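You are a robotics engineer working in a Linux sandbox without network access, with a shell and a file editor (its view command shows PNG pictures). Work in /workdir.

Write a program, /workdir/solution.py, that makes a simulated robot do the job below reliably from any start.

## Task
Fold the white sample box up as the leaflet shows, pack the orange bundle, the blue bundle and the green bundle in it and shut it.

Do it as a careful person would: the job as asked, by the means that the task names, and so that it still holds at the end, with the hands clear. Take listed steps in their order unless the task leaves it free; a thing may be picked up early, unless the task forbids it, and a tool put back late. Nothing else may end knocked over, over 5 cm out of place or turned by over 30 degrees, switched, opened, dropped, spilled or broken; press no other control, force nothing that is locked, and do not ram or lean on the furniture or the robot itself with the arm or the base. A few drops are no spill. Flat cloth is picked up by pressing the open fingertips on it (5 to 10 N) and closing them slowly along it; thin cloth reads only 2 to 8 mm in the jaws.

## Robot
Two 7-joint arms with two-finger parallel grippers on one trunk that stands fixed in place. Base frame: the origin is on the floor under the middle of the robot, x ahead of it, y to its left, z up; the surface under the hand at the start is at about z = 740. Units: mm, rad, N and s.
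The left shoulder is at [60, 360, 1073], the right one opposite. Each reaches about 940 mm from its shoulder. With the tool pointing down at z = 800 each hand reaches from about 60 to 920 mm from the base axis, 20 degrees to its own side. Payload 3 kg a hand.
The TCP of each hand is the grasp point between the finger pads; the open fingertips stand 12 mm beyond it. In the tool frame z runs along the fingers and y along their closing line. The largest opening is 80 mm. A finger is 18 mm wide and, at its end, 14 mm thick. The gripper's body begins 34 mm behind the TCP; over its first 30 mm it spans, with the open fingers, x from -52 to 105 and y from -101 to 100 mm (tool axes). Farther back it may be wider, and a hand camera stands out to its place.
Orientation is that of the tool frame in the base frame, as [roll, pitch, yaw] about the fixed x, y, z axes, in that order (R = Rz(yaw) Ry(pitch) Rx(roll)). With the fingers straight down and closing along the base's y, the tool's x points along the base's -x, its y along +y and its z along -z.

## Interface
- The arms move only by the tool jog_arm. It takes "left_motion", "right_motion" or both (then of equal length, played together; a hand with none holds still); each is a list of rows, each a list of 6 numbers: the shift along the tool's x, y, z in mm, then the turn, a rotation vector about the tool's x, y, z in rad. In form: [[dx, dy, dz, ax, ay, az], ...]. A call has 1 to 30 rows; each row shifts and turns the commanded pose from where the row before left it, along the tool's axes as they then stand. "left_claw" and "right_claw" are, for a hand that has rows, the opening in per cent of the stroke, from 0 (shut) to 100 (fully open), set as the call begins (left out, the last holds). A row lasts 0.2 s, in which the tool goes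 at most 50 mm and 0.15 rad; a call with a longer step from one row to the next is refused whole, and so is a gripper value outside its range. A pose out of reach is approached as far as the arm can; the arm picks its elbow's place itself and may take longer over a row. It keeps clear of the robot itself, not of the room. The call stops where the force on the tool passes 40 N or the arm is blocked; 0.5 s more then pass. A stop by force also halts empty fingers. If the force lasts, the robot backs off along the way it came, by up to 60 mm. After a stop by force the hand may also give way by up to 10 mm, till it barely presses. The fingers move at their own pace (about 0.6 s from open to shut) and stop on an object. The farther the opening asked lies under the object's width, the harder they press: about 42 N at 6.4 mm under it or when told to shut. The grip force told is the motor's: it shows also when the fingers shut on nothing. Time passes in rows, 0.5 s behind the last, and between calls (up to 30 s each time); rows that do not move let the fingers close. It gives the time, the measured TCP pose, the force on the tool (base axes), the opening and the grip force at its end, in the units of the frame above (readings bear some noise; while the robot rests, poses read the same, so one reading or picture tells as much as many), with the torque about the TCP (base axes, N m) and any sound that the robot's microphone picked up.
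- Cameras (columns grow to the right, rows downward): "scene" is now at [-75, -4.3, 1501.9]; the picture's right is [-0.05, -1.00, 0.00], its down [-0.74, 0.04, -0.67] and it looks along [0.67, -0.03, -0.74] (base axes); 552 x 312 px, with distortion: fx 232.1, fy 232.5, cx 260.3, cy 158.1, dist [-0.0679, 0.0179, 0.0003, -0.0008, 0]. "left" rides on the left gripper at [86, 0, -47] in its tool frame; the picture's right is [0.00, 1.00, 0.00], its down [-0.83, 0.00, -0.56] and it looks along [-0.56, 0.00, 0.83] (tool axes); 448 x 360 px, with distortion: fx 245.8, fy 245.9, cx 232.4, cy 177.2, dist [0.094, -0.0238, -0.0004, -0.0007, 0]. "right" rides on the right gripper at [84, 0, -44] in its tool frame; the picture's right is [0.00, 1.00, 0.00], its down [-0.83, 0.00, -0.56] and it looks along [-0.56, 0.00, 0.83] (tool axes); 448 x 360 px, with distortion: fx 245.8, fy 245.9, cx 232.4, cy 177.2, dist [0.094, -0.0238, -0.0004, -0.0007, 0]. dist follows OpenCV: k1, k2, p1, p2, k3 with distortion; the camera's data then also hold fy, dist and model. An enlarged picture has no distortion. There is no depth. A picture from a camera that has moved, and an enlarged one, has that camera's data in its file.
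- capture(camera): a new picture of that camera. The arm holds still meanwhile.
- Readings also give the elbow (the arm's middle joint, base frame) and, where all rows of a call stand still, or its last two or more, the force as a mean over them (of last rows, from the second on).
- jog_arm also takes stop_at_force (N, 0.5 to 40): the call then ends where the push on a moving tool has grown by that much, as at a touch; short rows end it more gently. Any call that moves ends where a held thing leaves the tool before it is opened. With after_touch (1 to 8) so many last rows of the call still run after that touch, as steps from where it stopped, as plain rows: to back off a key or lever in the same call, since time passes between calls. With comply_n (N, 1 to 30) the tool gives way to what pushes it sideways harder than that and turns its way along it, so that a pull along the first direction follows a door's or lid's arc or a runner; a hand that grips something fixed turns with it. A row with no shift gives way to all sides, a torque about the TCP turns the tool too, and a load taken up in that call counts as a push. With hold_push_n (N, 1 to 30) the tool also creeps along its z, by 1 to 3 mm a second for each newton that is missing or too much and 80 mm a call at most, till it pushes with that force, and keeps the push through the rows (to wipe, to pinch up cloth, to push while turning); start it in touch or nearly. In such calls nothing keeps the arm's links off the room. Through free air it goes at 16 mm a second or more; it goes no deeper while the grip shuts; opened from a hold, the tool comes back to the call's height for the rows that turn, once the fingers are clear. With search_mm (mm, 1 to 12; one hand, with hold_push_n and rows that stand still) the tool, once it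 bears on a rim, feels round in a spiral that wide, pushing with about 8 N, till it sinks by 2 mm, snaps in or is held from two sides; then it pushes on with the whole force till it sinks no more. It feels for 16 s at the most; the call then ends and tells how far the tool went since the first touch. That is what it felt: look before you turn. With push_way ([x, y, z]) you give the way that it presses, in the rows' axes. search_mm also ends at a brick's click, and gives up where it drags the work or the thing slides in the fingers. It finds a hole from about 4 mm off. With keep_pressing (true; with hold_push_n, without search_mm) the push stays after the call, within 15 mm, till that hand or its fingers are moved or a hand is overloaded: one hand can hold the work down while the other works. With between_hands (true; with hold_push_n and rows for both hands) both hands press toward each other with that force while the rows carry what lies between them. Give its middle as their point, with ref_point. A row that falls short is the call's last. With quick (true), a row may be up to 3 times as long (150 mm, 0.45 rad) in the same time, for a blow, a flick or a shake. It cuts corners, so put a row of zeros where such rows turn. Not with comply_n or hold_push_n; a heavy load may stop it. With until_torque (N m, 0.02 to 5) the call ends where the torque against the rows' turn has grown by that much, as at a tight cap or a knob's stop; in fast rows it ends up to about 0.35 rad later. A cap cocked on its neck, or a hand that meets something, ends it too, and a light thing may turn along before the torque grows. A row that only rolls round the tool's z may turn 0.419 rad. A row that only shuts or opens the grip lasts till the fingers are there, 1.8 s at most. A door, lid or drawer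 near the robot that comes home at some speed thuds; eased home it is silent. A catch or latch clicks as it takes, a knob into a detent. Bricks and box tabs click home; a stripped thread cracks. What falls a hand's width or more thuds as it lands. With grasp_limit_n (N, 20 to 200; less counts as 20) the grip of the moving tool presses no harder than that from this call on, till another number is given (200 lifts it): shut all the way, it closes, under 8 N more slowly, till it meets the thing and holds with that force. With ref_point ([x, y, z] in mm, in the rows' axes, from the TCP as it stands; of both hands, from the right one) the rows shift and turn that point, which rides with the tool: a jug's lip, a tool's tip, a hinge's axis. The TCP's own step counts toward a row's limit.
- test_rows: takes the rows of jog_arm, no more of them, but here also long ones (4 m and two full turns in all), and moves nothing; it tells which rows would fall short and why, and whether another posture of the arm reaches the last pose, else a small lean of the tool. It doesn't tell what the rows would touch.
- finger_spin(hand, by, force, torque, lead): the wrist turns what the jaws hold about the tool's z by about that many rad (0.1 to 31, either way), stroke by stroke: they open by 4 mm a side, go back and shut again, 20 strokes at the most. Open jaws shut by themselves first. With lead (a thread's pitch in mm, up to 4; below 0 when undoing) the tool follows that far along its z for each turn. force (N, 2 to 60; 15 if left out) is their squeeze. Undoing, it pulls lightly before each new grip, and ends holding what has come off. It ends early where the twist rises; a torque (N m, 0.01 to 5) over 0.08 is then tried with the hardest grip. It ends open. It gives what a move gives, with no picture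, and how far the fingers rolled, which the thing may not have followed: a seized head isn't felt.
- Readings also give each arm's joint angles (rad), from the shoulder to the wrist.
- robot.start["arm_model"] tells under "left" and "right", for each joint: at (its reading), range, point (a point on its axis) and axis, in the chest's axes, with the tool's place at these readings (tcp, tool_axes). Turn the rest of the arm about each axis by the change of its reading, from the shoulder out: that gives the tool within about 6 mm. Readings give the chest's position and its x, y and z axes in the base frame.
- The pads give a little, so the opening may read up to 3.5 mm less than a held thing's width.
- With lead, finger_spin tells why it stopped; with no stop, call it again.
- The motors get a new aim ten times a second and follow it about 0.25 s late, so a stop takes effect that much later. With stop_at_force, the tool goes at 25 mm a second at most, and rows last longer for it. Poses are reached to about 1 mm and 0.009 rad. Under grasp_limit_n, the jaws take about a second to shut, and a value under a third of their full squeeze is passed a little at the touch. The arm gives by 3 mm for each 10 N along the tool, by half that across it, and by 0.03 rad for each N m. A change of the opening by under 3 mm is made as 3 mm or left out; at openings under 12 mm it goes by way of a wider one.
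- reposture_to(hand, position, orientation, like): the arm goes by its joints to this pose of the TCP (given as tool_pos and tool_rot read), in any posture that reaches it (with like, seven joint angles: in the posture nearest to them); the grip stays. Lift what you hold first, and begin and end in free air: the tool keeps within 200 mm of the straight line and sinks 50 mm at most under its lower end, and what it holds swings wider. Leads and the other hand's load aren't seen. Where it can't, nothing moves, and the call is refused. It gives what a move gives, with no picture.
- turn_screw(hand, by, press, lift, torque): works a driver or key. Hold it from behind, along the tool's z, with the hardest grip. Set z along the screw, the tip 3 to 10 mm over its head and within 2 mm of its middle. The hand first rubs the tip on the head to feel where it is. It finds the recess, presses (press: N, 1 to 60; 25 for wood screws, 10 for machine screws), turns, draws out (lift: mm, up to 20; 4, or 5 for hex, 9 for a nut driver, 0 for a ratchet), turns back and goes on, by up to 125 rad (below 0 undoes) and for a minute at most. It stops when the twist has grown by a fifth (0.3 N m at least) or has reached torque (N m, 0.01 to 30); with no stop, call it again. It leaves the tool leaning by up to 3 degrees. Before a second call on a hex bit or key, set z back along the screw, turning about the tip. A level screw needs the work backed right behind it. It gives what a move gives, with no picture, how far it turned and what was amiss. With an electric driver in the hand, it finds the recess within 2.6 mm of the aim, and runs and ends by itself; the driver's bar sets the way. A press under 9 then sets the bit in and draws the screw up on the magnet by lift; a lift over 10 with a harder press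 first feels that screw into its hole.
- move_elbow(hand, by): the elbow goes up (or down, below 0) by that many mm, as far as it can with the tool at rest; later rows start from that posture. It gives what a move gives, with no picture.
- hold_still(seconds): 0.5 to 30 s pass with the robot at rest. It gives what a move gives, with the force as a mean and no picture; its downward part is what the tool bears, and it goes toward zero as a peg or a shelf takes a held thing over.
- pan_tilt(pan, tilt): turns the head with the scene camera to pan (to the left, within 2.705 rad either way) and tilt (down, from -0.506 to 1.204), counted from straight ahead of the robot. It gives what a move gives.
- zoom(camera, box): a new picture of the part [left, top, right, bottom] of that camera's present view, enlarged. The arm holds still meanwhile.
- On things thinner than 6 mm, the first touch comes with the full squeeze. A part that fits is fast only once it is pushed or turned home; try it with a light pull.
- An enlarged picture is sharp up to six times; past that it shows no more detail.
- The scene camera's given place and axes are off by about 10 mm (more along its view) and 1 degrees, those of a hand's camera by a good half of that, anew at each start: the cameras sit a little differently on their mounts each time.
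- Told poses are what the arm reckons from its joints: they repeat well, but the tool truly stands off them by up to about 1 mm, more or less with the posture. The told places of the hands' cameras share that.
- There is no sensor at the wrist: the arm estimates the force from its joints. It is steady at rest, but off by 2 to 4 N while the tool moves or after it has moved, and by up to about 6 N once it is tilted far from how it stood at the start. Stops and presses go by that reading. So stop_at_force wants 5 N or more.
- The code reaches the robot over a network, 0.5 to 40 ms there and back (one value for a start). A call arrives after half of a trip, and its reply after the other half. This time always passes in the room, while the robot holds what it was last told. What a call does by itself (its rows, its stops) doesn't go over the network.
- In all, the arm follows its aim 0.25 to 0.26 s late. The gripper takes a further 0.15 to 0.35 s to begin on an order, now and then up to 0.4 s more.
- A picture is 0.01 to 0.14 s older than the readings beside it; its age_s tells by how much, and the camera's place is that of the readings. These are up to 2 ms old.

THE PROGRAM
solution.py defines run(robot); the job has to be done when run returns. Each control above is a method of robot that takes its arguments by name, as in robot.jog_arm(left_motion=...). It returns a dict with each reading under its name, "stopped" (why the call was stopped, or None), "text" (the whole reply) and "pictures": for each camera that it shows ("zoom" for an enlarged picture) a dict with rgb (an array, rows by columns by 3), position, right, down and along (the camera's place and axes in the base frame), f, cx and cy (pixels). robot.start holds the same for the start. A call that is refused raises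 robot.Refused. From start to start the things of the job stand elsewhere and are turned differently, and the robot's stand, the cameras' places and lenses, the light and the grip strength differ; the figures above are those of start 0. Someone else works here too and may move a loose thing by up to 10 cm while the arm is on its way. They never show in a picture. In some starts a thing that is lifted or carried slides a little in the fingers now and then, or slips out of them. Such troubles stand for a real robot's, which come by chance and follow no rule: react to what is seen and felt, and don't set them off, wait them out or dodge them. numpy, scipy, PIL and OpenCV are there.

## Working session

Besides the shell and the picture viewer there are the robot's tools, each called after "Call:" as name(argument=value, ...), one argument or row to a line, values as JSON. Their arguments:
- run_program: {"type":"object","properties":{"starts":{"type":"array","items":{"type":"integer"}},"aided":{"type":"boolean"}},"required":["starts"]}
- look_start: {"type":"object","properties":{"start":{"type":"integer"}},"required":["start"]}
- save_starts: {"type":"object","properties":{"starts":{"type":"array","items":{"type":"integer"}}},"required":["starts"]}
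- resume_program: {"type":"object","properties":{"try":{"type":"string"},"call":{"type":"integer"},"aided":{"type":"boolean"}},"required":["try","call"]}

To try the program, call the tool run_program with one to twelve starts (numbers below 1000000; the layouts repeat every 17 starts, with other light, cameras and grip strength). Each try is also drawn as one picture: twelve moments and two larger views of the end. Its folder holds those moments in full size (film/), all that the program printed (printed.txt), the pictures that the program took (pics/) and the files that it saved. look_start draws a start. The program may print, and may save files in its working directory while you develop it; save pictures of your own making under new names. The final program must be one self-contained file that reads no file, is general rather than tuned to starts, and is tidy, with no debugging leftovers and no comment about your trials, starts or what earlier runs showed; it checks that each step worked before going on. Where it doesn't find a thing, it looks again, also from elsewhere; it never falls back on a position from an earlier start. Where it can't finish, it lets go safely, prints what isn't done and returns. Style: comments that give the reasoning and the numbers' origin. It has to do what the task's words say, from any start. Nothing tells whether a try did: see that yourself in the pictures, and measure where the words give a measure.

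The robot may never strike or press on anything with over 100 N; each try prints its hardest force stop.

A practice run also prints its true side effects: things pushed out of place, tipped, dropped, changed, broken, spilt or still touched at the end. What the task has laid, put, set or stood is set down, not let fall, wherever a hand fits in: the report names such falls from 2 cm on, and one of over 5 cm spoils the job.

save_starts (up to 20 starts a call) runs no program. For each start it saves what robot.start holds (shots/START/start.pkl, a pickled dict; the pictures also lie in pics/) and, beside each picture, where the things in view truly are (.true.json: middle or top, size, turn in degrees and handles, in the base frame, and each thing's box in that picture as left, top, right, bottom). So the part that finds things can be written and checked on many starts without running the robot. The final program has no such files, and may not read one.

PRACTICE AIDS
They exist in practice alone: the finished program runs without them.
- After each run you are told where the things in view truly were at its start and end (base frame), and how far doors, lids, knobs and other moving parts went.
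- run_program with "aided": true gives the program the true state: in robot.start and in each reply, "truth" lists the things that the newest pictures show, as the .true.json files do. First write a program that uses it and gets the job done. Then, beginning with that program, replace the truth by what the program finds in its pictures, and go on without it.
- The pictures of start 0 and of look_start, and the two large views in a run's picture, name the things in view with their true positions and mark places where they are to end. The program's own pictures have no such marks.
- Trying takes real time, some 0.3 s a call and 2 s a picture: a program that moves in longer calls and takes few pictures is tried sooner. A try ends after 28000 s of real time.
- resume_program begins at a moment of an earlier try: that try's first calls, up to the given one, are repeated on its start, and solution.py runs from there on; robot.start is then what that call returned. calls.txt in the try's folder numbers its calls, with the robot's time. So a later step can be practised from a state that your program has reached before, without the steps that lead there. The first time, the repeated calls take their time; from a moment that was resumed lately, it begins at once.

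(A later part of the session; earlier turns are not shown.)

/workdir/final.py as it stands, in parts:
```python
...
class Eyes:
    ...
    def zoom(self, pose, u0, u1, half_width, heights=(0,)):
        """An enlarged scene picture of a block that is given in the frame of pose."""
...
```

Call:
run_program(
  starts=[1043,1044,1045,1046,1047,1048,1049,1050,1051],
  aided=false,
)

```text
start 1043: the program ran to its end; ended at 679 s after 416 calls; force stops 0; side effects: none; picture: runs/087_start1043/film.png
truly, at the start (base frame, mm): white sample box middle [573.0, -61.0, 741.0], turned -100.0 degrees; orange bundle middle [696.0, 187.0, 748.0], turned -5.0 degrees; white sample box inside top [574.0, -62.0, 743.0], turned -100.0 degrees; blue bundle middle [650.0, -309.0, 748.0], turned 6.0 degrees; green bundle middle [617.0, 281.0, 748.0], turned -10.0 degrees; white sample box left front ear middle [513.0, 105.0, 741.0], turned to -0.0 degrees (shut 90.0, open 0.0); black thumb nut middle [600.0, 358.0, 747.0], turned -90.0 degrees; white sample box right back ear middle [632.0, -227.0, 741.0], turned to 0.0 degrees (shut 90.0, open 0.0); white sample box left side middle [599.0, 90.0, 741.0], turned to 0.0 degrees (shut 90.0, open 0.0); wire staple middle [640.0, -405.0, 757.0], turned -90.0 degrees; wire staple middle [595.0, -405.0, 757.0], turned -90.0 degrees; white sample box right lid wing middle [720.0, -231.0, 741.0], turned to 0.0 degrees (shut 90.0, open 0.0); white sample box right side middle [546.0, -212.0, 741.0], turned to 0.0 degrees (shut 90.0, open 0.0); wire staple middle [550.0, -405.0, 757.0], turned -90.0 degrees; black thumb nut middle [670.0, 358.0, 747.0], turned -90.0 degrees; white sample box left back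 ear middle [685.0, 74.0, 741.0], turned to 0.0 degrees (shut 90.0, open 0.0)
truly, at the end (base frame, mm): white sample box middle [520.0, -53.0, 741.0], turned -86.0 degrees; orange bundle middle [521.0, -53.0, 751.0], turned -86.0 degrees; white sample box inside top [522.0, -53.0, 743.0], turned -86.0 degrees; blue bundle middle [523.0, -53.0, 767.0], turned 94.0 degrees; wire staple middle [550.0, -405.0, 757.0], turned -90.0 degrees; wire staple middle [595.0, -405.0, 757.0], turned -90.0 degrees; scrap tray middle [490.0, 460.0, 752.0], turned -90.0 degrees; wire staple middle [640.0, -405.0, 757.0], turned -90.0 degrees; black thumb nut middle [600.0, 358.0, 747.0], turned -90.0 degrees; clamp bar middle [670.0, 415.0, 744.0], turned 0.0 degrees; notched rail middle [520.0, -605.0, 753.0], turned -90.0 degrees; black thumb nut middle [670.0, 358.0, 747.0], turned -90.0 degrees; white sample box right side middle [529.0, -179.0, 768.0], turned to 90.3 degrees (shut 90.0, open 0.0); white sample box right lid wing middle [533.0, -173.0, 775.0], turned to 95.2 degrees (shut 90.0, open 0.0); long squeegee middle [663.0, 590.0, 768.0], turned -90.0 degrees; white sample box right front ear middle [469.0, -154.0, 768.0], turned to 89.6 degrees (shut 90.0, open 0.0)
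truly, parts that move: white sample box left front ear turns from 90 (shut) to 0 (open) degrees: -0 at the start, -61.2 to 146.1 on the way, 89.6 at the end; white sample box right back ear turns from 90 (shut) to 0 (open) degrees: 0 at the start, -59.3 to 148.4 on the way, 89.5 at the end; white sample box left side turns from 90 (shut) to 0 (open) degrees: 0 at the start, 0 to 155.5 on the way, 90.5 at the end; white sample box right lid wing turns from 90 (shut) to 0 (open) degrees: 0 at the start, 0 to 162.2 on the way, 95.2 at the end; white sample box right side turns from 90 (shut) to 0 (open) degrees: 0 at the start, 0 to 155 on the way, 90.3 at the end; white sample box left back ear turns from 90 (shut) to 0 (open) degrees: 0 at the start, -61.1 to 148.3 on the way, 89.5 at the end; white sample box right front ear turns from 90 (shut) to 0 (open) degrees: -0 at the start, -59.3 to 147.2 on the way, 89.6 at the end; white sample box left lid wing turns from 90 (shut) to 0 (open) degrees: 0 at the start, 0 to 162.8 on the way, 96 at the end
While trying to pack the green bundle: stopped in row 4 (left hand): the held thing left the tool; the commanded pose is now the measured one
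The box is folded, packed and shut.

start 1044: the program ran to its end; ended at 689 s after 422 calls; force stops 0; side effects: none; picture: runs/087_start1044/film.png
truly, at the start (base frame, mm): white sample box middle [555.0, -131.0, 741.0], turned -82.0 degrees; orange bundle middle [649.0, 108.0, 748.0], turned -4.0 degrees; white sample box inside top [556.0, -131.0, 743.0], turned -82.0 degrees; blue bundle middle [706.0, -346.0, 748.0], turned -6.0 degrees; green bundle middle [559.0, 197.0, 748.0], turned -5.0 degrees; white sample box right side middle [577.0, -282.0, 741.0], turned to 0.0 degrees (shut 90.0, open 0.0); white sample box right back ear middle [663.0, -270.0, 741.0], turned to 0.0 degrees (shut 90.0, open 0.0); white sample box left back ear middle [619.0, 33.0, 741.0], turned to 0.0 degrees (shut 90.0, open 0.0); white sample box left lid wing middle [707.0, 34.0, 741.0], turned to 0.0 degrees (shut 90.0, open 0.0); wire staple middle [640.0, -455.0, 757.0], turned -90.0 degrees; wire staple middle [595.0, -455.0, 757.0], turned -90.0 degrees; white sample box right front ear middle [490.0, -295.0, 741.0], turned to -0.0 degrees (shut 90.0, open 0.0); wire staple middle [550.0, -455.0, 757.0], turned -90.0 degrees; white sample box right lid wing middle [747.0, -246.0, 741.0], turned to 0.0 degrees (shut 90.0, open 0.0); white sample box left side middle [533.0, 21.0, 741.0], turned to 0.0 degrees (shut 90.0, open 0.0); black thumb nut middle [670.0, 308.0, 747.0], turned -90.0 degrees
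truly, at the end (base frame, mm): white sample box middle [526.0, -40.0, 741.0], turned -88.0 degrees; orange bundle middle [528.0, -41.0, 751.0], turned -88.0 degrees; white sample box inside top [528.0, -40.0, 743.0], turned -88.0 degrees; blue bundle middle [528.0, -40.0, 767.0], turned 92.0 degrees; green bundle middle [530.0, -40.0, 783.0], turned -88.0 degrees; wire staple middle [550.0, -455.0, 757.0], turned -90.0 degrees; scrap tray middle [490.0, 410.0, 752.0], turned -90.0 degrees; wire staple middle [595.0, -455.0, 757.0], turned -90.0 degrees; wire staple middle [640.0, -455.0, 757.0], turned -90.0 degrees; black thumb nut middle [600.0, 308.0, 747.0], turned -90.0 degrees; clamp bar middle [670.0, 365.0, 744.0], turned 0.0 degrees; long squeegee middle [663.0, 540.0, 768.0], turned -90.0 degrees; black thumb nut middle [670.0, 308.0, 747.0], turned -90.0 degrees; notched rail middle [520.0, -655.0, 753.0], turned -90.0 degrees; white sample box right lid wing middle [535.0, -160.0, 776.0], turned to 94.9 degrees (shut 90.0, open 0.0); white sample box right side middle [531.0, -166.0, 768.0], turned to 90.5 degrees (shut 90.0, open 0.0)
truly, parts that move: white sample box right side turns from 90 (shut) to 0 (open) degrees: 0 at the start, 0 to 155.7 on the way, 90.5 at the end; white sample box right back ear turns from 90 (shut) to 0 (open) degrees: 0 at the start, -61.6 to 148.6 on the way, 89.5 at the end; white sample box left back ear turns from 90 (shut) to 0 (open) degrees: 0 at the start, -62 to 148.3 on the way, 89.5 at the end; white sample box left lid wing turns from 90 (shut) to 0 (open) degrees: 0 at the start, 0 to 162 on the way, 95.6 at the end; white sample box right front ear turns from 90 (shut) to 0 (open) degrees: -0 at the start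, -61.6 to 147.4 on the way, 89.6 at the end; white sample box right lid wing turns from 90 (shut) to 0 (open) degrees: 0 at the start, 0 to 161.2 on the way, 94.9 at the end; white sample box left side turns from 90 (shut) to 0 (open) degrees: 0 at the start, 0 to 155.8 on the way, 90.3 at the end; white sample box lid turns from 90 (shut) to 0 (open) degrees: -0 at the start, -0 to 91.9 on the way, 91.9 at the end
The box is folded, packed and shut.

start 1045: the program ran to its end; ended at 772 s after 471 calls; force stops 1, the hardest at 46 N; side effects: none; picture: runs/087_start1045/film.png
truly, at the start (base frame, mm): white sample box middle [546.0, -51.0, 741.0], turned -97.0 degrees; orange bundle middle [668.0, 173.0, 748.0], turned -4.0 degrees; white sample box inside top [547.0, -51.0, 743.0], turned -97.0 degrees; blue bundle middle [583.0, -313.0, 748.0], turned -5.0 degrees; green bundle middle [594.0, 245.0, 748.0], turned -3.0 degrees; white sample box right back ear middle [613.0, -214.0, 741.0], turned to 0.0 degrees (shut 90.0, open 0.0); white sample box right side middle [526.0, -203.0, 741.0], turned to 0.0 degrees (shut 90.0, open 0.0); white sample box right lid wing middle [700.0, -213.0, 741.0], turned to 0.0 degrees (shut 90.0, open 0.0); white sample box left front ear middle [478.0, 112.0, 741.0], turned to -0.0 degrees (shut 90.0, open 0.0); white sample box left side middle [565.0, 101.0, 741.0], turned to 0.0 degrees (shut 90.0, open 0.0); white sample box back wall middle [633.0, -62.0, 741.0], turned to -0.0 degrees (shut 90.0, open 0.0); white sample box right front ear middle [439.0, -192.0, 741.0], turned to -0.0 degrees (shut 90.0, open 0.0); white sample box lid middle [715.0, -73.0, 741.0], turned to -0.0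 degrees (shut 90.0, open 0.0); white sample box left back ear middle [652.0, 90.0, 741.0], turned to 0.0 degrees (shut 90.0, open 0.0); wire staple middle [595.0, -405.0, 757.0], turned -90.0 degrees; black thumb nut middle [600.0, 358.0, 747.0], turned -90.0 degrees
truly, at the end (base frame, mm): white sample box middle [526.0, -38.0, 741.0], turned -88.0 degrees; orange bundle middle [528.0, -39.0, 751.0], turned -88.0 degrees; white sample box inside top [527.0, -38.0, 743.0], turned -88.0 degrees; blue bundle middle [528.0, -38.0, 767.0], turned 92.0 degrees; green bundle middle [527.0, -39.0, 783.0], turned -87.0 degrees; wire staple middle [550.0, -405.0, 757.0], turned -90.0 degrees; wire staple middle [595.0, -405.0, 757.0], turned -90.0 degrees; scrap tray middle [490.0, 460.0, 752.0], turned -90.0 degrees; wire staple middle [640.0, -405.0, 757.0], turned -90.0 degrees; black thumb nut middle [600.0, 358.0, 747.0], turned -90.0 degrees; clamp bar middle [670.0, 415.0, 744.0], turned 0.0 degrees; notched rail middle [520.0, -605.0, 753.0], turned -90.0 degrees; black thumb nut middle [670.0, 358.0, 747.0], turned -90.0 degrees; long squeegee middle [663.0, 590.0, 768.0], turned -90.0 degrees; white sample box right side middle [531.0, -165.0, 768.0], turned to 90.2 degrees (shut 90.0, open 0.0); white sample box right lid wing middle [535.0, -159.0, 775.0], turned to 94.6 degrees (shut 90.0, open 0.0)
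truly, parts that move: white sample box right back ear turns from 90 (shut) to 0 (open) degrees: 0 at the start, -57.8 to 149.6 on the way, 89.5 at the end; white sample box right side turns from 90 (shut) to 0 (open) degrees: 0 at the start, 0 to 154.6 on the way, 90.2 at the end; white sample box right lid wing turns from 90 (shut) to 0 (open) degrees: 0 at the start, 0 to 161.4 on the way, 94.6 at the end; white sample box left front ear turns from 90 (shut) to 0 (open) degrees: -0 at the start, -53.7 to 146.6 on the way, 89.6 at the end; white sample box left side turns from 90 (shut) to 0 (open) degrees: 0 at the start, 0 to 153.3 on the way, 90.1 at the end; white sample box back wall turns from 90 (shut) to 0 (open) degrees: -0 at the start, -0.1 to 90.5 on the way, 87.6 at the end; white sample box right front ear turns from 90 (shut) to 0 (open) degrees: -0 at the start, -57.9 to 147.9 on the way, 89.6 at the end; white sample box lid turns from 90 (shut) to 0 (open) degrees: -0 at the start, -0 to 92.1 on the way, 92.1 at the end
While trying to lock the front wall: stopped in row 2 (left hand): the force on the tool passed its limit at 46 N (the readings are from after the stop); the commanded pose is now the measured one
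The box is folded, packed and shut.

start 1046: the program ran to its end; ended at 651 s after 398 calls; force stops 0; side effects: none; picture: runs/087_start1046/film.png
truly, at the start (base frame, mm): white sample box middle [592.0, -15.0, 741.0], turned -81.0 degrees; orange bundle middle [609.0, 222.0, 748.0], turned 6.0 degrees; white sample box inside top [594.0, -15.0, 743.0], turned -81.0 degrees; blue bundle middle [688.0, -256.0, 748.0], turned 8.0 degrees; green bundle middle [676.0, 310.0, 748.0], turned -3.0 degrees; white sample box right side middle [615.0, -167.0, 741.0], turned to 0.0 degrees (shut 90.0, open 0.0); white sample box right front ear middle [529.0, -180.0, 741.0], turned to -0.0 degrees (shut 90.0, open 0.0); white sample box right back ear middle [702.0, -153.0, 741.0], turned to 0.0 degrees (shut 90.0, open 0.0); wire staple middle [600.0, -355.0, 757.0], turned -90.0 degrees; wire staple middle [645.0, -355.0, 757.0], turned -90.0 degrees; wire staple middle [690.0, -355.0, 757.0], turned -90.0 degrees; white sample box left front ear middle [482.0, 122.0, 741.0], turned to -0.0 degrees (shut 90.0, open 0.0); white sample box left side middle [569.0, 136.0, 741.0], turned to 0.0 degrees (shut 90.0, open 0.0); white sample box right lid wing middle [786.0, -129.0, 741.0], turned to 0.0 degrees (shut 90.0, open 0.0); white sample box front wall middle [505.0, -29.0, 741.0], turned to -0.0 degrees (shut 90.0, open 0.0); white sample box back wall middle [679.0, -2.0, 741.0], turned to -0.0 degrees (shut 90.0, open 0.0)
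truly, at the end (base frame, mm): white sample box middle [525.0, -10.0, 741.0], turned -89.0 degrees; orange bundle middle [529.0, -10.0, 751.0], turned -89.0 degrees; white sample box inside top [527.0, -10.0, 743.0], turned -89.0 degrees; blue bundle middle [527.0, -10.0, 767.0], turned 91.0 degrees; wire staple middle [600.0, -355.0, 757.0], turned -90.0 degrees; scrap tray middle [540.0, 510.0, 752.0], turned -90.0 degrees; wire staple middle [645.0, -355.0, 757.0], turned -90.0 degrees; notched rail middle [570.0, -555.0, 753.0], turned -90.0 degrees; black thumb nut middle [650.0, 408.0, 747.0], turned -90.0 degrees; wire staple middle [690.0, -355.0, 757.0], turned -90.0 degrees; black thumb nut middle [720.0, 408.0, 747.0], turned -90.0 degrees; clamp bar middle [720.0, 465.0, 744.0], turned 0.0 degrees; white sample box right side middle [526.0, -137.0, 768.0], turned to 90.3 degrees (shut 90.0, open 0.0); white sample box right lid wing middle [530.0, -130.0, 776.0], turned to 95.5 degrees (shut 90.0, open 0.0); white sample box left side middle [523.0, 116.0, 768.0], turned to 90.3 degrees (shut 90.0, open 0.0); black thumb nut middle [790.0, 408.0, 747.0], turned -90.0 degrees
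truly, parts that move: white sample box right side turns from 90 (shut) to 0 (open) degrees: 0 at the start, 0 to 155.8 on the way, 90.3 at the end; white sample box right front ear turns from 90 (shut) to 0 (open) degrees: -0 at the start, -61.8 to 147.3 on the way, 89.6 at the end; white sample box right back ear turns from 90 (shut) to 0 (open) degrees: 0 at the start, -61.7 to 148.5 on the way, 89.5 at the end; white sample box left front ear turns from 90 (shut) to 0 (open) degrees: -0 at the start, -58.5 to 147.5 on the way, 89.6 at the end; white sample box left side turns from 90 (shut) to 0 (open) degrees: 0 at the start, 0 to 154.7 on the way, 90.3 at the end; white sample box right lid wing turns from 90 (shut) to 0 (open) degrees: 0 at the start, 0 to 162.7 on the way, 95.5 at the end; white sample box front wall turns from 90 (shut) to 0 (open) degrees: -0 at the start, -0.2 to 90.6 on the way, 89.5 at the end; white sample box back wall turns from 90 (shut) to 0 (open) degrees: -0 at the start, -1.3 to 90.5 on the way, 87.6 at the end
The box is folded, packed and shut.

start 1047: the program ran to its end; ended at 656 s after 408 calls; force stops 0; side effects: none; picture: runs/087_start1047/film.png
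truly, at the start (base frame, mm): white sample box middle [591.0, 33.0, 741.0], turned -94.0 degrees; orange bundle middle [690.0, 269.0, 748.0], turned 0.0 degrees; white sample box inside top [592.0, 33.0, 743.0], turned -94.0 degrees; blue bundle middle [639.0, -231.0, 748.0], turned 1.0 degrees; green bundle middle [686.0, 350.0, 748.0], turned 8.0 degrees; white sample box left front ear middle [513.0, 191.0, 741.0], turned to -0.0 degrees (shut 90.0, open 0.0); white sample box left side middle [600.0, 186.0, 741.0], turned to 0.0 degrees (shut 90.0, open 0.0); white sample box right side middle [581.0, -120.0, 741.0], turned to 0.0 degrees (shut 90.0, open 0.0); white sample box right back ear middle [668.0, -125.0, 741.0], turned to 0.0 degrees (shut 90.0, open 0.0); white sample box wall top middle [473.0, 40.0, 741.0], turned to -0.0 degrees (shut 90.0, open 0.0); white sample box inner wall middle [443.0, 42.0, 741.0], turned to -0.0 degrees (shut 90.0, open 0.0); white sample box front wall middle [502.0, 38.0, 741.0], turned to -0.0 degrees (shut 90.0, open 0.0); white sample box right front ear middle [494.0, -114.0, 741.0], turned to -0.0 degrees (shut 90.0, open 0.0); wire staple middle [600.0, -305.0, 757.0], turned -90.0 degrees; white sample box left back ear middle [687.0, 180.0, 741.0], turned to 0.0 degrees (shut 90.0, open 0.0); wire staple middle [645.0, -305.0, 757.0], turned -90.0 degrees
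truly, at the end (base frame, mm): white sample box middle [523.0, 30.0, 741.0], turned -91.0 degrees; orange bundle middle [527.0, 30.0, 751.0], turned -91.0 degrees; white sample box inside top [525.0, 30.0, 743.0], turned -91.0 degrees; blue bundle middle [528.0, 30.0, 767.0], turned 89.0 degrees; notched rail middle [570.0, -505.0, 753.0], turned -90.0 degrees; wire staple middle [600.0, -305.0, 757.0], turned -90.0 degrees; scrap tray middle [540.0, 560.0, 752.0], turned -90.0 degrees; black thumb nut middle [650.0, 458.0, 747.0], turned -90.0 degrees; wire staple middle [645.0, -305.0, 757.0], turned -90.0 degrees; wire staple middle [690.0, -305.0, 757.0], turned -90.0 degrees; clamp bar middle [720.0, 515.0, 744.0], turned 0.0 degrees; white sample box left lid wing middle [530.0, 150.0, 776.0], turned to 95.9 degrees (shut 90.0, open 0.0); white sample box left side middle [526.0, 156.0, 768.0], turned to 90.5 degrees (shut 90.0, open 0.0); white sample box left back ear middle [584.0, 126.0, 768.0], turned to 89.5 degrees (shut 90.0, open 0.0); white sample box right side middle [521.0, -96.0, 768.0], turned to 90.5 degrees (shut 90.0, open 0.0); white sample box right lid wing middle [525.0, -91.0, 776.0], turned to 94.4 degrees (shut 90.0, open 0.0)
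truly, parts that move: white sample box left front ear turns from 90 (shut) to 0 (open) degrees: -0 at the start, -61.7 to 147.6 on the way, 89.6 at the end; white sample box left side turns from 90 (shut) to 0 (open) degrees: 0 at the start, 0 to 155.7 on the way, 90.5 at the end; white sample box right side turns from 90 (shut) to 0 (open) degrees: 0 at the start, 0 to 153.6 on the way, 90.5 at the end; white sample box right back ear turns from 90 (shut) to 0 (open) degrees: 0 at the start, -54.6 to 148.2 on the way, 89.5 at the end; white sample box wall top turns from 90 (shut) to 0 (open) degrees: -0 at the start, -0 to 98.7 on the way, 81.1 at the end; white sample box inner wall turns from 90 (shut) to 0 (open) degrees: -0 at the start, -0 to 112.4 on the way, 98 at the end; white sample box front wall turns from 90 (shut) to 0 (open) degrees: -0 at the start, -0 to 90.6 on the way, 89.5 at the end; white sample box right front ear turns from 90 (shut) to 0 (open) degrees: -0 at the start, -54.6 to 146.3 on the way, 89.6 at the end
The box is folded, packed and shut.

start 1048: the program ran to its end; ended at 678 s after 415 calls; force stops 0; side effects: none; picture: runs/087_start1048/film.png
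truly, at the start (base frame, mm): white sample box middle [585.0, -101.0, 741.0], turned -97.0 degrees; orange bundle middle [681.0, 113.0, 748.0], turned 3.0 degrees; white sample box inside top [587.0, -101.0, 743.0], turned -97.0 degrees; blue bundle middle [565.0, -352.0, 748.0], turned 10.0 degrees; green bundle middle [667.0, 214.0, 748.0], turned -2.0 degrees; white sample box right front ear middle [480.0, -242.0, 741.0], turned to -0.0 degrees (shut 90.0, open 0.0); white sample box right side middle [567.0, -253.0, 741.0], turned to 0.0 degrees (shut 90.0, open 0.0); wire staple middle [550.0, -455.0, 757.0], turned -90.0 degrees; white sample box right back ear middle [654.0, -263.0, 741.0], turned to 0.0 degrees (shut 90.0, open 0.0); wire staple middle [595.0, -455.0, 757.0], turned -90.0 degrees; white sample box front wall middle [498.0, -90.0, 741.0], turned to -0.0 degrees (shut 90.0, open 0.0); white sample box wall top middle [468.0, -86.0, 741.0], turned to -0.0 degrees (shut 90.0, open 0.0); black thumb nut middle [600.0, 308.0, 747.0], turned -90.0 degrees; white sample box inner wall middle [439.0, -83.0, 741.0], turned to -0.0 degrees (shut 90.0, open 0.0); wire staple middle [640.0, -455.0, 757.0], turned -90.0 degrees; black thumb nut middle [670.0, 308.0, 747.0], turned -90.0 degrees
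truly, at the end (base frame, mm): white sample box middle [527.0, -40.0, 741.0], turned -89.0 degrees; orange bundle middle [527.0, -41.0, 751.0], turned -89.0 degrees; white sample box inside top [529.0, -40.0, 743.0], turned -89.0 degrees; blue bundle middle [525.0, -40.0, 767.0], turned 91.0 degrees; green bundle middle [529.0, -41.0, 783.0], turned -89.0 degrees; wire staple middle [550.0, -455.0, 757.0], turned -90.0 degrees; scrap tray middle [490.0, 410.0, 752.0], turned -90.0 degrees; wire staple middle [595.0, -455.0, 757.0], turned -90.0 degrees; wire staple middle [640.0, -455.0, 757.0], turned -90.0 degrees; black thumb nut middle [600.0, 308.0, 747.0], turned -90.0 degrees; clamp bar middle [670.0, 365.0, 744.0], turned 0.0 degrees; long squeegee middle [663.0, 540.0, 768.0], turned -90.0 degrees; black thumb nut middle [670.0, 308.0, 747.0], turned -90.0 degrees; notched rail middle [520.0, -655.0, 753.0], turned -90.0 degrees; white sample box right side middle [530.0, -167.0, 768.0], turned to 90.5 degrees (shut 90.0, open 0.0); white sample box right lid wing middle [534.0, -160.0, 776.0], turned to 96.3 degrees (shut 90.0, open 0.0)
truly, parts that move: white sample box right front ear turns from 90 (shut) to 0 (open) degrees: -0 at the start, -58.8 to 148.5 on the way, 89.6 at the end; white sample box right side turns from 90 (shut) to 0 (open) degrees: 0 at the start, 0 to 154.8 on the way, 90.5 at the end; white sample box right back ear turns from 90 (shut) to 0 (open) degrees: 0 at the start, -58.8 to 148.5 on the way, 89.5 at the end; white sample box front wall turns from 90 (shut) to 0 (open) degrees: -0 at the start, -0 to 90.7 on the way, 89.5 at the end; white sample box wall top turns from 90 (shut) to 0 (open) degrees: -0 at the start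, -0 to 98.7 on the way, 80.7 at the end; white sample box inner wall turns from 90 (shut) to 0 (open) degrees: -0 at the start, -0 to 109 on the way, 98.4 at the end; white sample box left back ear turns from 90 (shut) to 0 (open) degrees: 0 at the start, -58.9 to 147.3 on the way, 89.5 at the end; white sample box left lid wing turns from 90 (shut) to 0 (open) degrees: 0 at the start, 0 to 160.5 on the way, 94.5 at the end
The box is folded, packed and shut.

start 1049: the program ran to its end; ended at 651 s after 398 calls; force stops 0; side effects: none; picture: runs/087_start1049/film.png
truly, at the start (base frame, mm): white sample box middle [590.0, 48.0, 741.0], turned -95.0 degrees; orange bundle middle [677.0, 274.0, 748.0], turned -2.0 degrees; white sample box inside top [592.0, 47.0, 743.0], turned -95.0 degrees; blue bundle middle [630.0, -202.0, 748.0], turned -171.0 degrees; green bundle middle [700.0, 357.0, 748.0], turned -1.0 degrees; white sample box right front ear middle [491.0, -98.0, 741.0], turned to -0.0 degrees (shut 90.0, open 0.0); white sample box right side middle [578.0, -105.0, 741.0], turned to 0.0 degrees (shut 90.0, open 0.0); wire staple middle [600.0, -305.0, 757.0], turned -90.0 degrees; wire staple middle [645.0, -305.0, 757.0], turned -90.0 degrees; white sample box right back ear middle [665.0, -112.0, 741.0], turned to 0.0 degrees (shut 90.0, open 0.0); wire staple middle [690.0, -305.0, 757.0], turned -90.0 degrees; white sample box front wall middle [502.0, 55.0, 741.0], turned to -0.0 degrees (shut 90.0, open 0.0); white sample box wall top middle [473.0, 57.0, 741.0], turned to -0.0 degrees (shut 90.0, open 0.0); white sample box left front ear middle [515.0, 207.0, 741.0], turned to -0.0 degrees (shut 90.0, open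 0.0); white sample box inner wall middle [443.0, 59.0, 741.0], turned to -0.0 degrees (shut 90.0, open 0.0); white sample box right lid wing middle [753.0, -107.0, 741.0], turned to 0.0 degrees (shut 90.0, open 0.0)
truly, at the end (base frame, mm): white sample box middle [526.0, 25.0, 741.0], turned -91.0 degrees; orange bundle middle [528.0, 25.0, 751.0], turned -91.0 degrees; white sample box inside top [527.0, 25.0, 743.0], turned -91.0 degrees; blue bundle middle [529.0, 24.0, 767.0], turned -91.0 degrees; notched rail middle [570.0, -505.0, 753.0], turned -90.0 degrees; wire staple middle [600.0, -305.0, 757.0], turned -90.0 degrees; scrap tray middle [540.0, 560.0, 752.0], turned -90.0 degrees; black thumb nut middle [650.0, 458.0, 747.0], turned -90.0 degrees; wire staple middle [645.0, -305.0, 757.0], turned -90.0 degrees; wire staple middle [690.0, -305.0, 757.0], turned -90.0 degrees; black thumb nut middle [720.0, 458.0, 747.0], turned -90.0 degrees; clamp bar middle [720.0, 515.0, 744.0], turned 0.0 degrees; white sample box left side middle [529.0, 151.0, 768.0], turned to 90.4 degrees (shut 90.0, open 0.0); white sample box left lid wing middle [533.0, 145.0, 776.0], turned to 95.7 degrees (shut 90.0, open 0.0); black thumb nut middle [790.0, 458.0, 747.0], turned -90.0 degrees; white sample box left back ear middle [587.0, 120.0, 768.0], turned to 89.5 degrees (shut 90.0, open 0.0)
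truly, parts that move: white sample box right front ear turns from 90 (shut) to 0 (open) degrees: -0 at the start, -54 to 148.5 on the way, 89.6 at the end; white sample box right side turns from 90 (shut) to 0 (open) degrees: 0 at the start, 0 to 153.4 on the way, 90 at the end; white sample box right back ear turns from 90 (shut) to 0 (open) degrees: 0 at the start, -53.9 to 148.2 on the way, 89.5 at the end; white sample box front wall turns from 90 (shut) to 0 (open) degrees: -0 at the start, -0 to 90.7 on the way, 89.5 at the end; white sample box wall top turns from 90 (shut) to 0 (open) degrees: -0 at the start, -0 to 98.6 on the way, 81.1 at the end; white sample box left front ear turns from 90 (shut) to 0 (open) degrees: -0 at the start, -57.8 to 147.3 on the way, 89.6 at the end; white sample box inner wall turns from 90 (shut) to 0 (open) degrees: -0 at the start, -0 to 110.2 on the way, 98 at the end; white sample box right lid wing turns from 90 (shut) to 0 (open) degrees: 0 at the start, 0 to 162.5 on the way, 95.7 at the end
The box is folded, packed and shut.

start 1050: the program ran to its end; ended at 646 s after 399 calls; force stops 0; side effects: none; picture: runs/087_start1050/film.png
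truly, at the start (base frame, mm): white sample box middle [607.0, 37.0, 741.0], turned -95.0 degrees; orange bundle middle [793.0, 286.0, 748.0], turned -1.0 degrees; white sample box inside top [609.0, 37.0, 743.0], turned -95.0 degrees; blue bundle middle [622.0, -198.0, 748.0], turned 7.0 degrees; green bundle middle [679.0, 354.0, 748.0], turned 0.0 degrees; wire staple middle [600.0, -305.0, 757.0], turned -90.0 degrees; wire staple middle [645.0, -305.0, 757.0], turned -90.0 degrees; white sample box right side middle [593.0, -115.0, 741.0], turned to 0.0 degrees (shut 90.0, open 0.0); white sample box left front ear middle [534.0, 198.0, 741.0], turned to -0.0 degrees (shut 90.0, open 0.0); wire staple middle [690.0, -305.0, 757.0], turned -90.0 degrees; white sample box right back ear middle [680.0, -123.0, 741.0], turned to 0.0 degrees (shut 90.0, open 0.0); white sample box right front ear middle [506.0, -107.0, 741.0], turned to -0.0 degrees (shut 90.0, open 0.0); white sample box left side middle [622.0, 190.0, 741.0], turned to 0.0 degrees (shut 90.0, open 0.0); white sample box right lid wing middle [768.0, -120.0, 741.0], turned to 0.0 degrees (shut 90.0, open 0.0); white sample box left back ear middle [709.0, 181.0, 741.0], turned to 0.0 degrees (shut 90.0, open 0.0); white sample box wall top middle [490.0, 48.0, 741.0], turned to -0.0 degrees (shut 90.0, open 0.0)
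truly, at the end (base frame, mm): white sample box middle [525.0, 43.0, 741.0], turned -92.0 degrees; orange bundle middle [528.0, 43.0, 751.0], turned -92.0 degrees; white sample box inside top [526.0, 43.0, 743.0], turned -92.0 degrees; blue bundle middle [532.0, 43.0, 767.0], turned 88.0 degrees; notched rail middle [570.0, -505.0, 753.0], turned -90.0 degrees; wire staple middle [600.0, -305.0, 757.0], turned -90.0 degrees; scrap tray middle [540.0, 560.0, 752.0], turned -90.0 degrees; wire staple middle [645.0, -305.0, 757.0], turned -90.0 degrees; wire staple middle [690.0, -305.0, 757.0], turned -90.0 degrees; white sample box left lid wing middle [533.0, 164.0, 776.0], turned to 94.0 degrees (shut 90.0, open 0.0); white sample box left side middle [529.0, 170.0, 768.0], turned to 90.5 degrees (shut 90.0, open 0.0); clamp bar middle [720.0, 515.0, 744.0], turned 0.0 degrees; white sample box left front ear middle [470.0, 142.0, 768.0], turned to 89.6 degrees (shut 90.0, open 0.0); white sample box left back ear middle [586.0, 138.0, 768.0], turned to 89.5 degrees (shut 90.0, open 0.0); white sample box right side middle [520.0, -83.0, 768.0], turned to 90.4 degrees (shut 90.0, open 0.0); white sample box right lid wing middle [525.0, -77.0, 776.0], turned to 95.8 degrees (shut 90.0, open 0.0)
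truly, parts that move: white sample box right side turns from 90 (shut) to 0 (open) degrees: 0 at the start, 0 to 155.8 on the way, 90.4 at the end; white sample box left front ear turns from 90 (shut) to 0 (open) degrees: -0 at the start, -58.6 to 148.3 on the way, 89.6 at the end; white sample box right back ear turns from 90 (shut) to 0 (open) degrees: 0 at the start, -61.9 to 149 on the way, 89.5 at the end; white sample box right front ear turns from 90 (shut) to 0 (open) degrees: -0 at the start, -62 to 147.4 on the way, 89.6 at the end; white sample box left side turns from 90 (shut) to 0 (open) degrees: 0 at the start, 0 to 154.8 on the way, 90.5 at the end; white sample box right lid wing turns from 90 (shut) to 0 (open) degrees: 0 at the start, 0 to 163.2 on the way, 95.8 at the end; white sample box left back ear turns from 90 (shut) to 0 (open) degrees: 0 at the start, -58.5 to 148.2 on the way, 89.5 at the end; white sample box wall top turns from 90 (shut) to 0 (open) degrees: -0 at the start, -0 to 98.6 on the way, 82.5 at the end
The box is folded, packed and shut.

start 1051: the program ran to its end; ended at 696 s after 431 calls; force stops 0; side effects: none; picture: runs/087_start1051/film.png
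truly, at the start (base frame, mm): white sample box middle [584.0, -86.0, 741.0], turned -84.0 degrees; orange bundle middle [545.0, 133.0, 748.0], turned 0.0 degrees; white sample box inside top [586.0, -86.0, 743.0], turned -84.0 degrees; blue bundle middle [591.0, -361.0, 748.0], turned 179.0 degrees; green bundle middle [574.0, 207.0, 748.0], turned 4.0 degrees; white sample box right front ear middle [514.0, -248.0, 741.0], turned to -0.0 degrees (shut 90.0, open 0.0); white sample box right side middle [601.0, -238.0, 741.0], turned to 0.0 degrees (shut 90.0, open 0.0); black thumb nut middle [600.0, 308.0, 747.0], turned -90.0 degrees; white sample box left side middle [567.0, 66.0, 741.0], turned to 0.0 degrees (shut 90.0, open 0.0); white sample box left back ear middle [654.0, 76.0, 741.0], turned to 0.0 degrees (shut 90.0, open 0.0); white sample box front wall middle [496.0, -96.0, 741.0], turned to -0.0 degrees (shut 90.0, open 0.0); black thumb nut middle [670.0, 308.0, 747.0], turned -90.0 degrees; white sample box wall top middle [467.0, -99.0, 741.0], turned to -0.0 degrees (shut 90.0, open 0.0); white sample box left front ear middle [480.0, 56.0, 741.0], turned to -0.0 degrees (shut 90.0, open 0.0); white sample box inner wall middle [438.0, -103.0, 741.0], turned to -0.0 degrees (shut 90.0, open 0.0); white sample box right back ear middle [688.0, -228.0, 741.0], turned to 0.0 degrees (shut 90.0, open 0.0)
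truly, at the end (base frame, mm): white sample box middle [526.0, -40.0, 741.0], turned -88.0 degrees; orange bundle middle [530.0, -39.0, 751.0], turned -89.0 degrees; white sample box inside top [528.0, -40.0, 743.0], turned -88.0 degrees; blue bundle middle [529.0, -40.0, 767.0], turned -88.0 degrees; green bundle middle [529.0, -40.0, 783.0], turned -89.0 degrees; wire staple middle [550.0, -455.0, 757.0], turned -90.0 degrees; scrap tray middle [490.0, 410.0, 752.0], turned -90.0 degrees; wire staple middle [595.0, -455.0, 757.0], turned -90.0 degrees; wire staple middle [640.0, -455.0, 757.0], turned -90.0 degrees; black thumb nut middle [600.0, 308.0, 747.0], turned -90.0 degrees; clamp bar middle [670.0, 365.0, 744.0], turned 0.0 degrees; long squeegee middle [663.0, 540.0, 768.0], turned -90.0 degrees; black thumb nut middle [670.0, 308.0, 747.0], turned -90.0 degrees; notched rail middle [520.0, -655.0, 753.0], turned -90.0 degrees; white sample box right lid wing middle [534.0, -160.0, 776.0], turned to 94.9 degrees (shut 90.0, open 0.0); white sample box right side middle [530.0, -166.0, 768.0], turned to 90.5 degrees (shut 90.0, open 0.0)
truly, parts that move: white sample box right front ear turns from 90 (shut) to 0 (open) degrees: -0 at the start, -54.4 to 147.7 on the way, 89.6 at the end; white sample box right side turns from 90 (shut) to 0 (open) degrees: 0 at the start, 0 to 153.5 on the way, 90.5 at the end; white sample box left side turns from 90 (shut) to 0 (open) degrees: 0 at the start, 0 to 156.1 on the way, 90.1 at the end; white sample box left back ear turns from 90 (shut) to 0 (open) degrees: 0 at the start, -63 to 148.7 on the way, 89.5 at the end; white sample box front wall turns from 90 (shut) to 0 (open) degrees: -0 at the start,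 -0 to 90.6 on the way, 89.5 at the end; white sample box wall top turns from 90 (shut) to 0 (open) degrees: -0 at the start, -0 to 98.6 on the way, 81 at the end; white sample box left front ear turns from 90 (shut) to 0 (open) degrees: -0 at the start, -63 to 147.5 on the way, 89.6 at the end; white sample box inner wall turns from 90 (shut) to 0 (open) degrees: -0 at the start, -0 to 109.3 on the way, 98.2 at the end
While trying to pack the orange bundle: stopped in row 4 (left hand): the held thing left the tool; the commanded pose is now the measured one
The box is folded, packed and shut.
```

```bash
cd /workdir; cat > t25.py <<'EOF'
import sys,glob,cv2,numpy as np
ims=[]
for r in sorted(glob.glob(f'runs/{sys.argv[1]}_*')):
    z=sorted(glob.glob(r+'/pics/*zoom.png')); row=[]
    for f in (z[-6],z[-1]):
        im=cv2.imread(f); k=min(260/im.shape[1],200/im.shape[0]); im=cv2.resize(im,None,fx=k,fy=k,interpolation=cv2.INTER_AREA)
        o=np.zeros((200,260,3),np.uint8); o[:im.shape[0],:im.shape[1]]=im; row.append(o)
    o=np.hstack(row); cv2.putText(o,r[-4:],(4,16),0,.55,(0,255,255),2); ims.append(o)
while len(ims)%3: ims.append(ims[0]*0)
cv2.imwrite('v/a.png',np.vstack([np.hstack(ims[i:i+3]) for i in range(0,len(ims),3)]))
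EOF
python3 t25.py 087; grep -n "" runs/087_start1045/calls.txt | sed -n 165,260p | awk '{printf "%s %s %s | ",$1,$2,$4}' | sed 's/[0-9]*://g; s/jog_arm/j/g'
```

```text
165 304.4 j | 166 308.4 j | 167 310.3 j | 168 315.8 j | 169 321.3 hold_still | 170 323.6 j | 171 325.5 j | 172 326.5 j | 173 327.8 j | 174 330.5 j | 175 331.2 j | 176 331.3 zoom | 177 331.3 zoom | 178 331.6 zoom | 179 332.0 zoom | 180 335.7 j | 181 335.7 zoom | 182 336.9 j | 183 338.8 j | 184 340.1 j | 185 342.1 j | 186 343.4 j | 187 346.4 j | 188 348.2 reposture_to | 189 348.2 zoom | 190 349.0 j | 191 349.0 zoom | 192 349.5 zoom | 193 350.1 zoom | 194 350.6 zoom | 195 352.0 j | 196 352.0 zoom | 197 352.5 zoom | 198 353.1 zoom | 199 353.6 zoom | 200 357.0 j | 201 357.1 zoom | 202 358.2 j | 203 360.1 j | 204 361.5 j | 205 363.4 j | 206 364.7 j | 207 367.7 j | 208 367.7 zoom | 209 368.5 j | 210 368.5 zoom | 211 369.0 zoom | 212 369.5 zoom | 213 370.1 zoom | 214 370.3 zoom | 215 374.4 j | 216 376.6 j | 217 377.9 j | 218 377.9 zoom | 219 379.0 j | 220 384.7 j | 221 387.4 j | 222 389.4 j | 223 390.3 j | 224 392.6 j | 225 393.9 j | 226 398.9 j | 227 401.0 j | 228 401.9 j | 229 403.4 j | 230 404.7 j | 231 407.1 j | 232 408.6 j | 233 409.9 j | 234 411.0 j | 235 412.6 j | 236 413.9 j | 237 415.0 j | 238 417.7 j | 239 418.4 j | 240 418.5 zoom | 241 419.2 j | 242 419.3 zoom | 243 419.7 zoom | 244 420.3 zoom | 245 420.9 zoom | 246 421.1 zoom | 247 425.2 j | 248 427.4 j | 249 428.7 j | 250 428.7 zoom | 251 429.9 j | 252 435.7 j | 253 439.1 j | 254 441.1 j | 255 442.0 j | 256 444.3 j | 257 445.7 j | 258 450.0 j | 259 452.1 j | 260 453.6 j | 
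```

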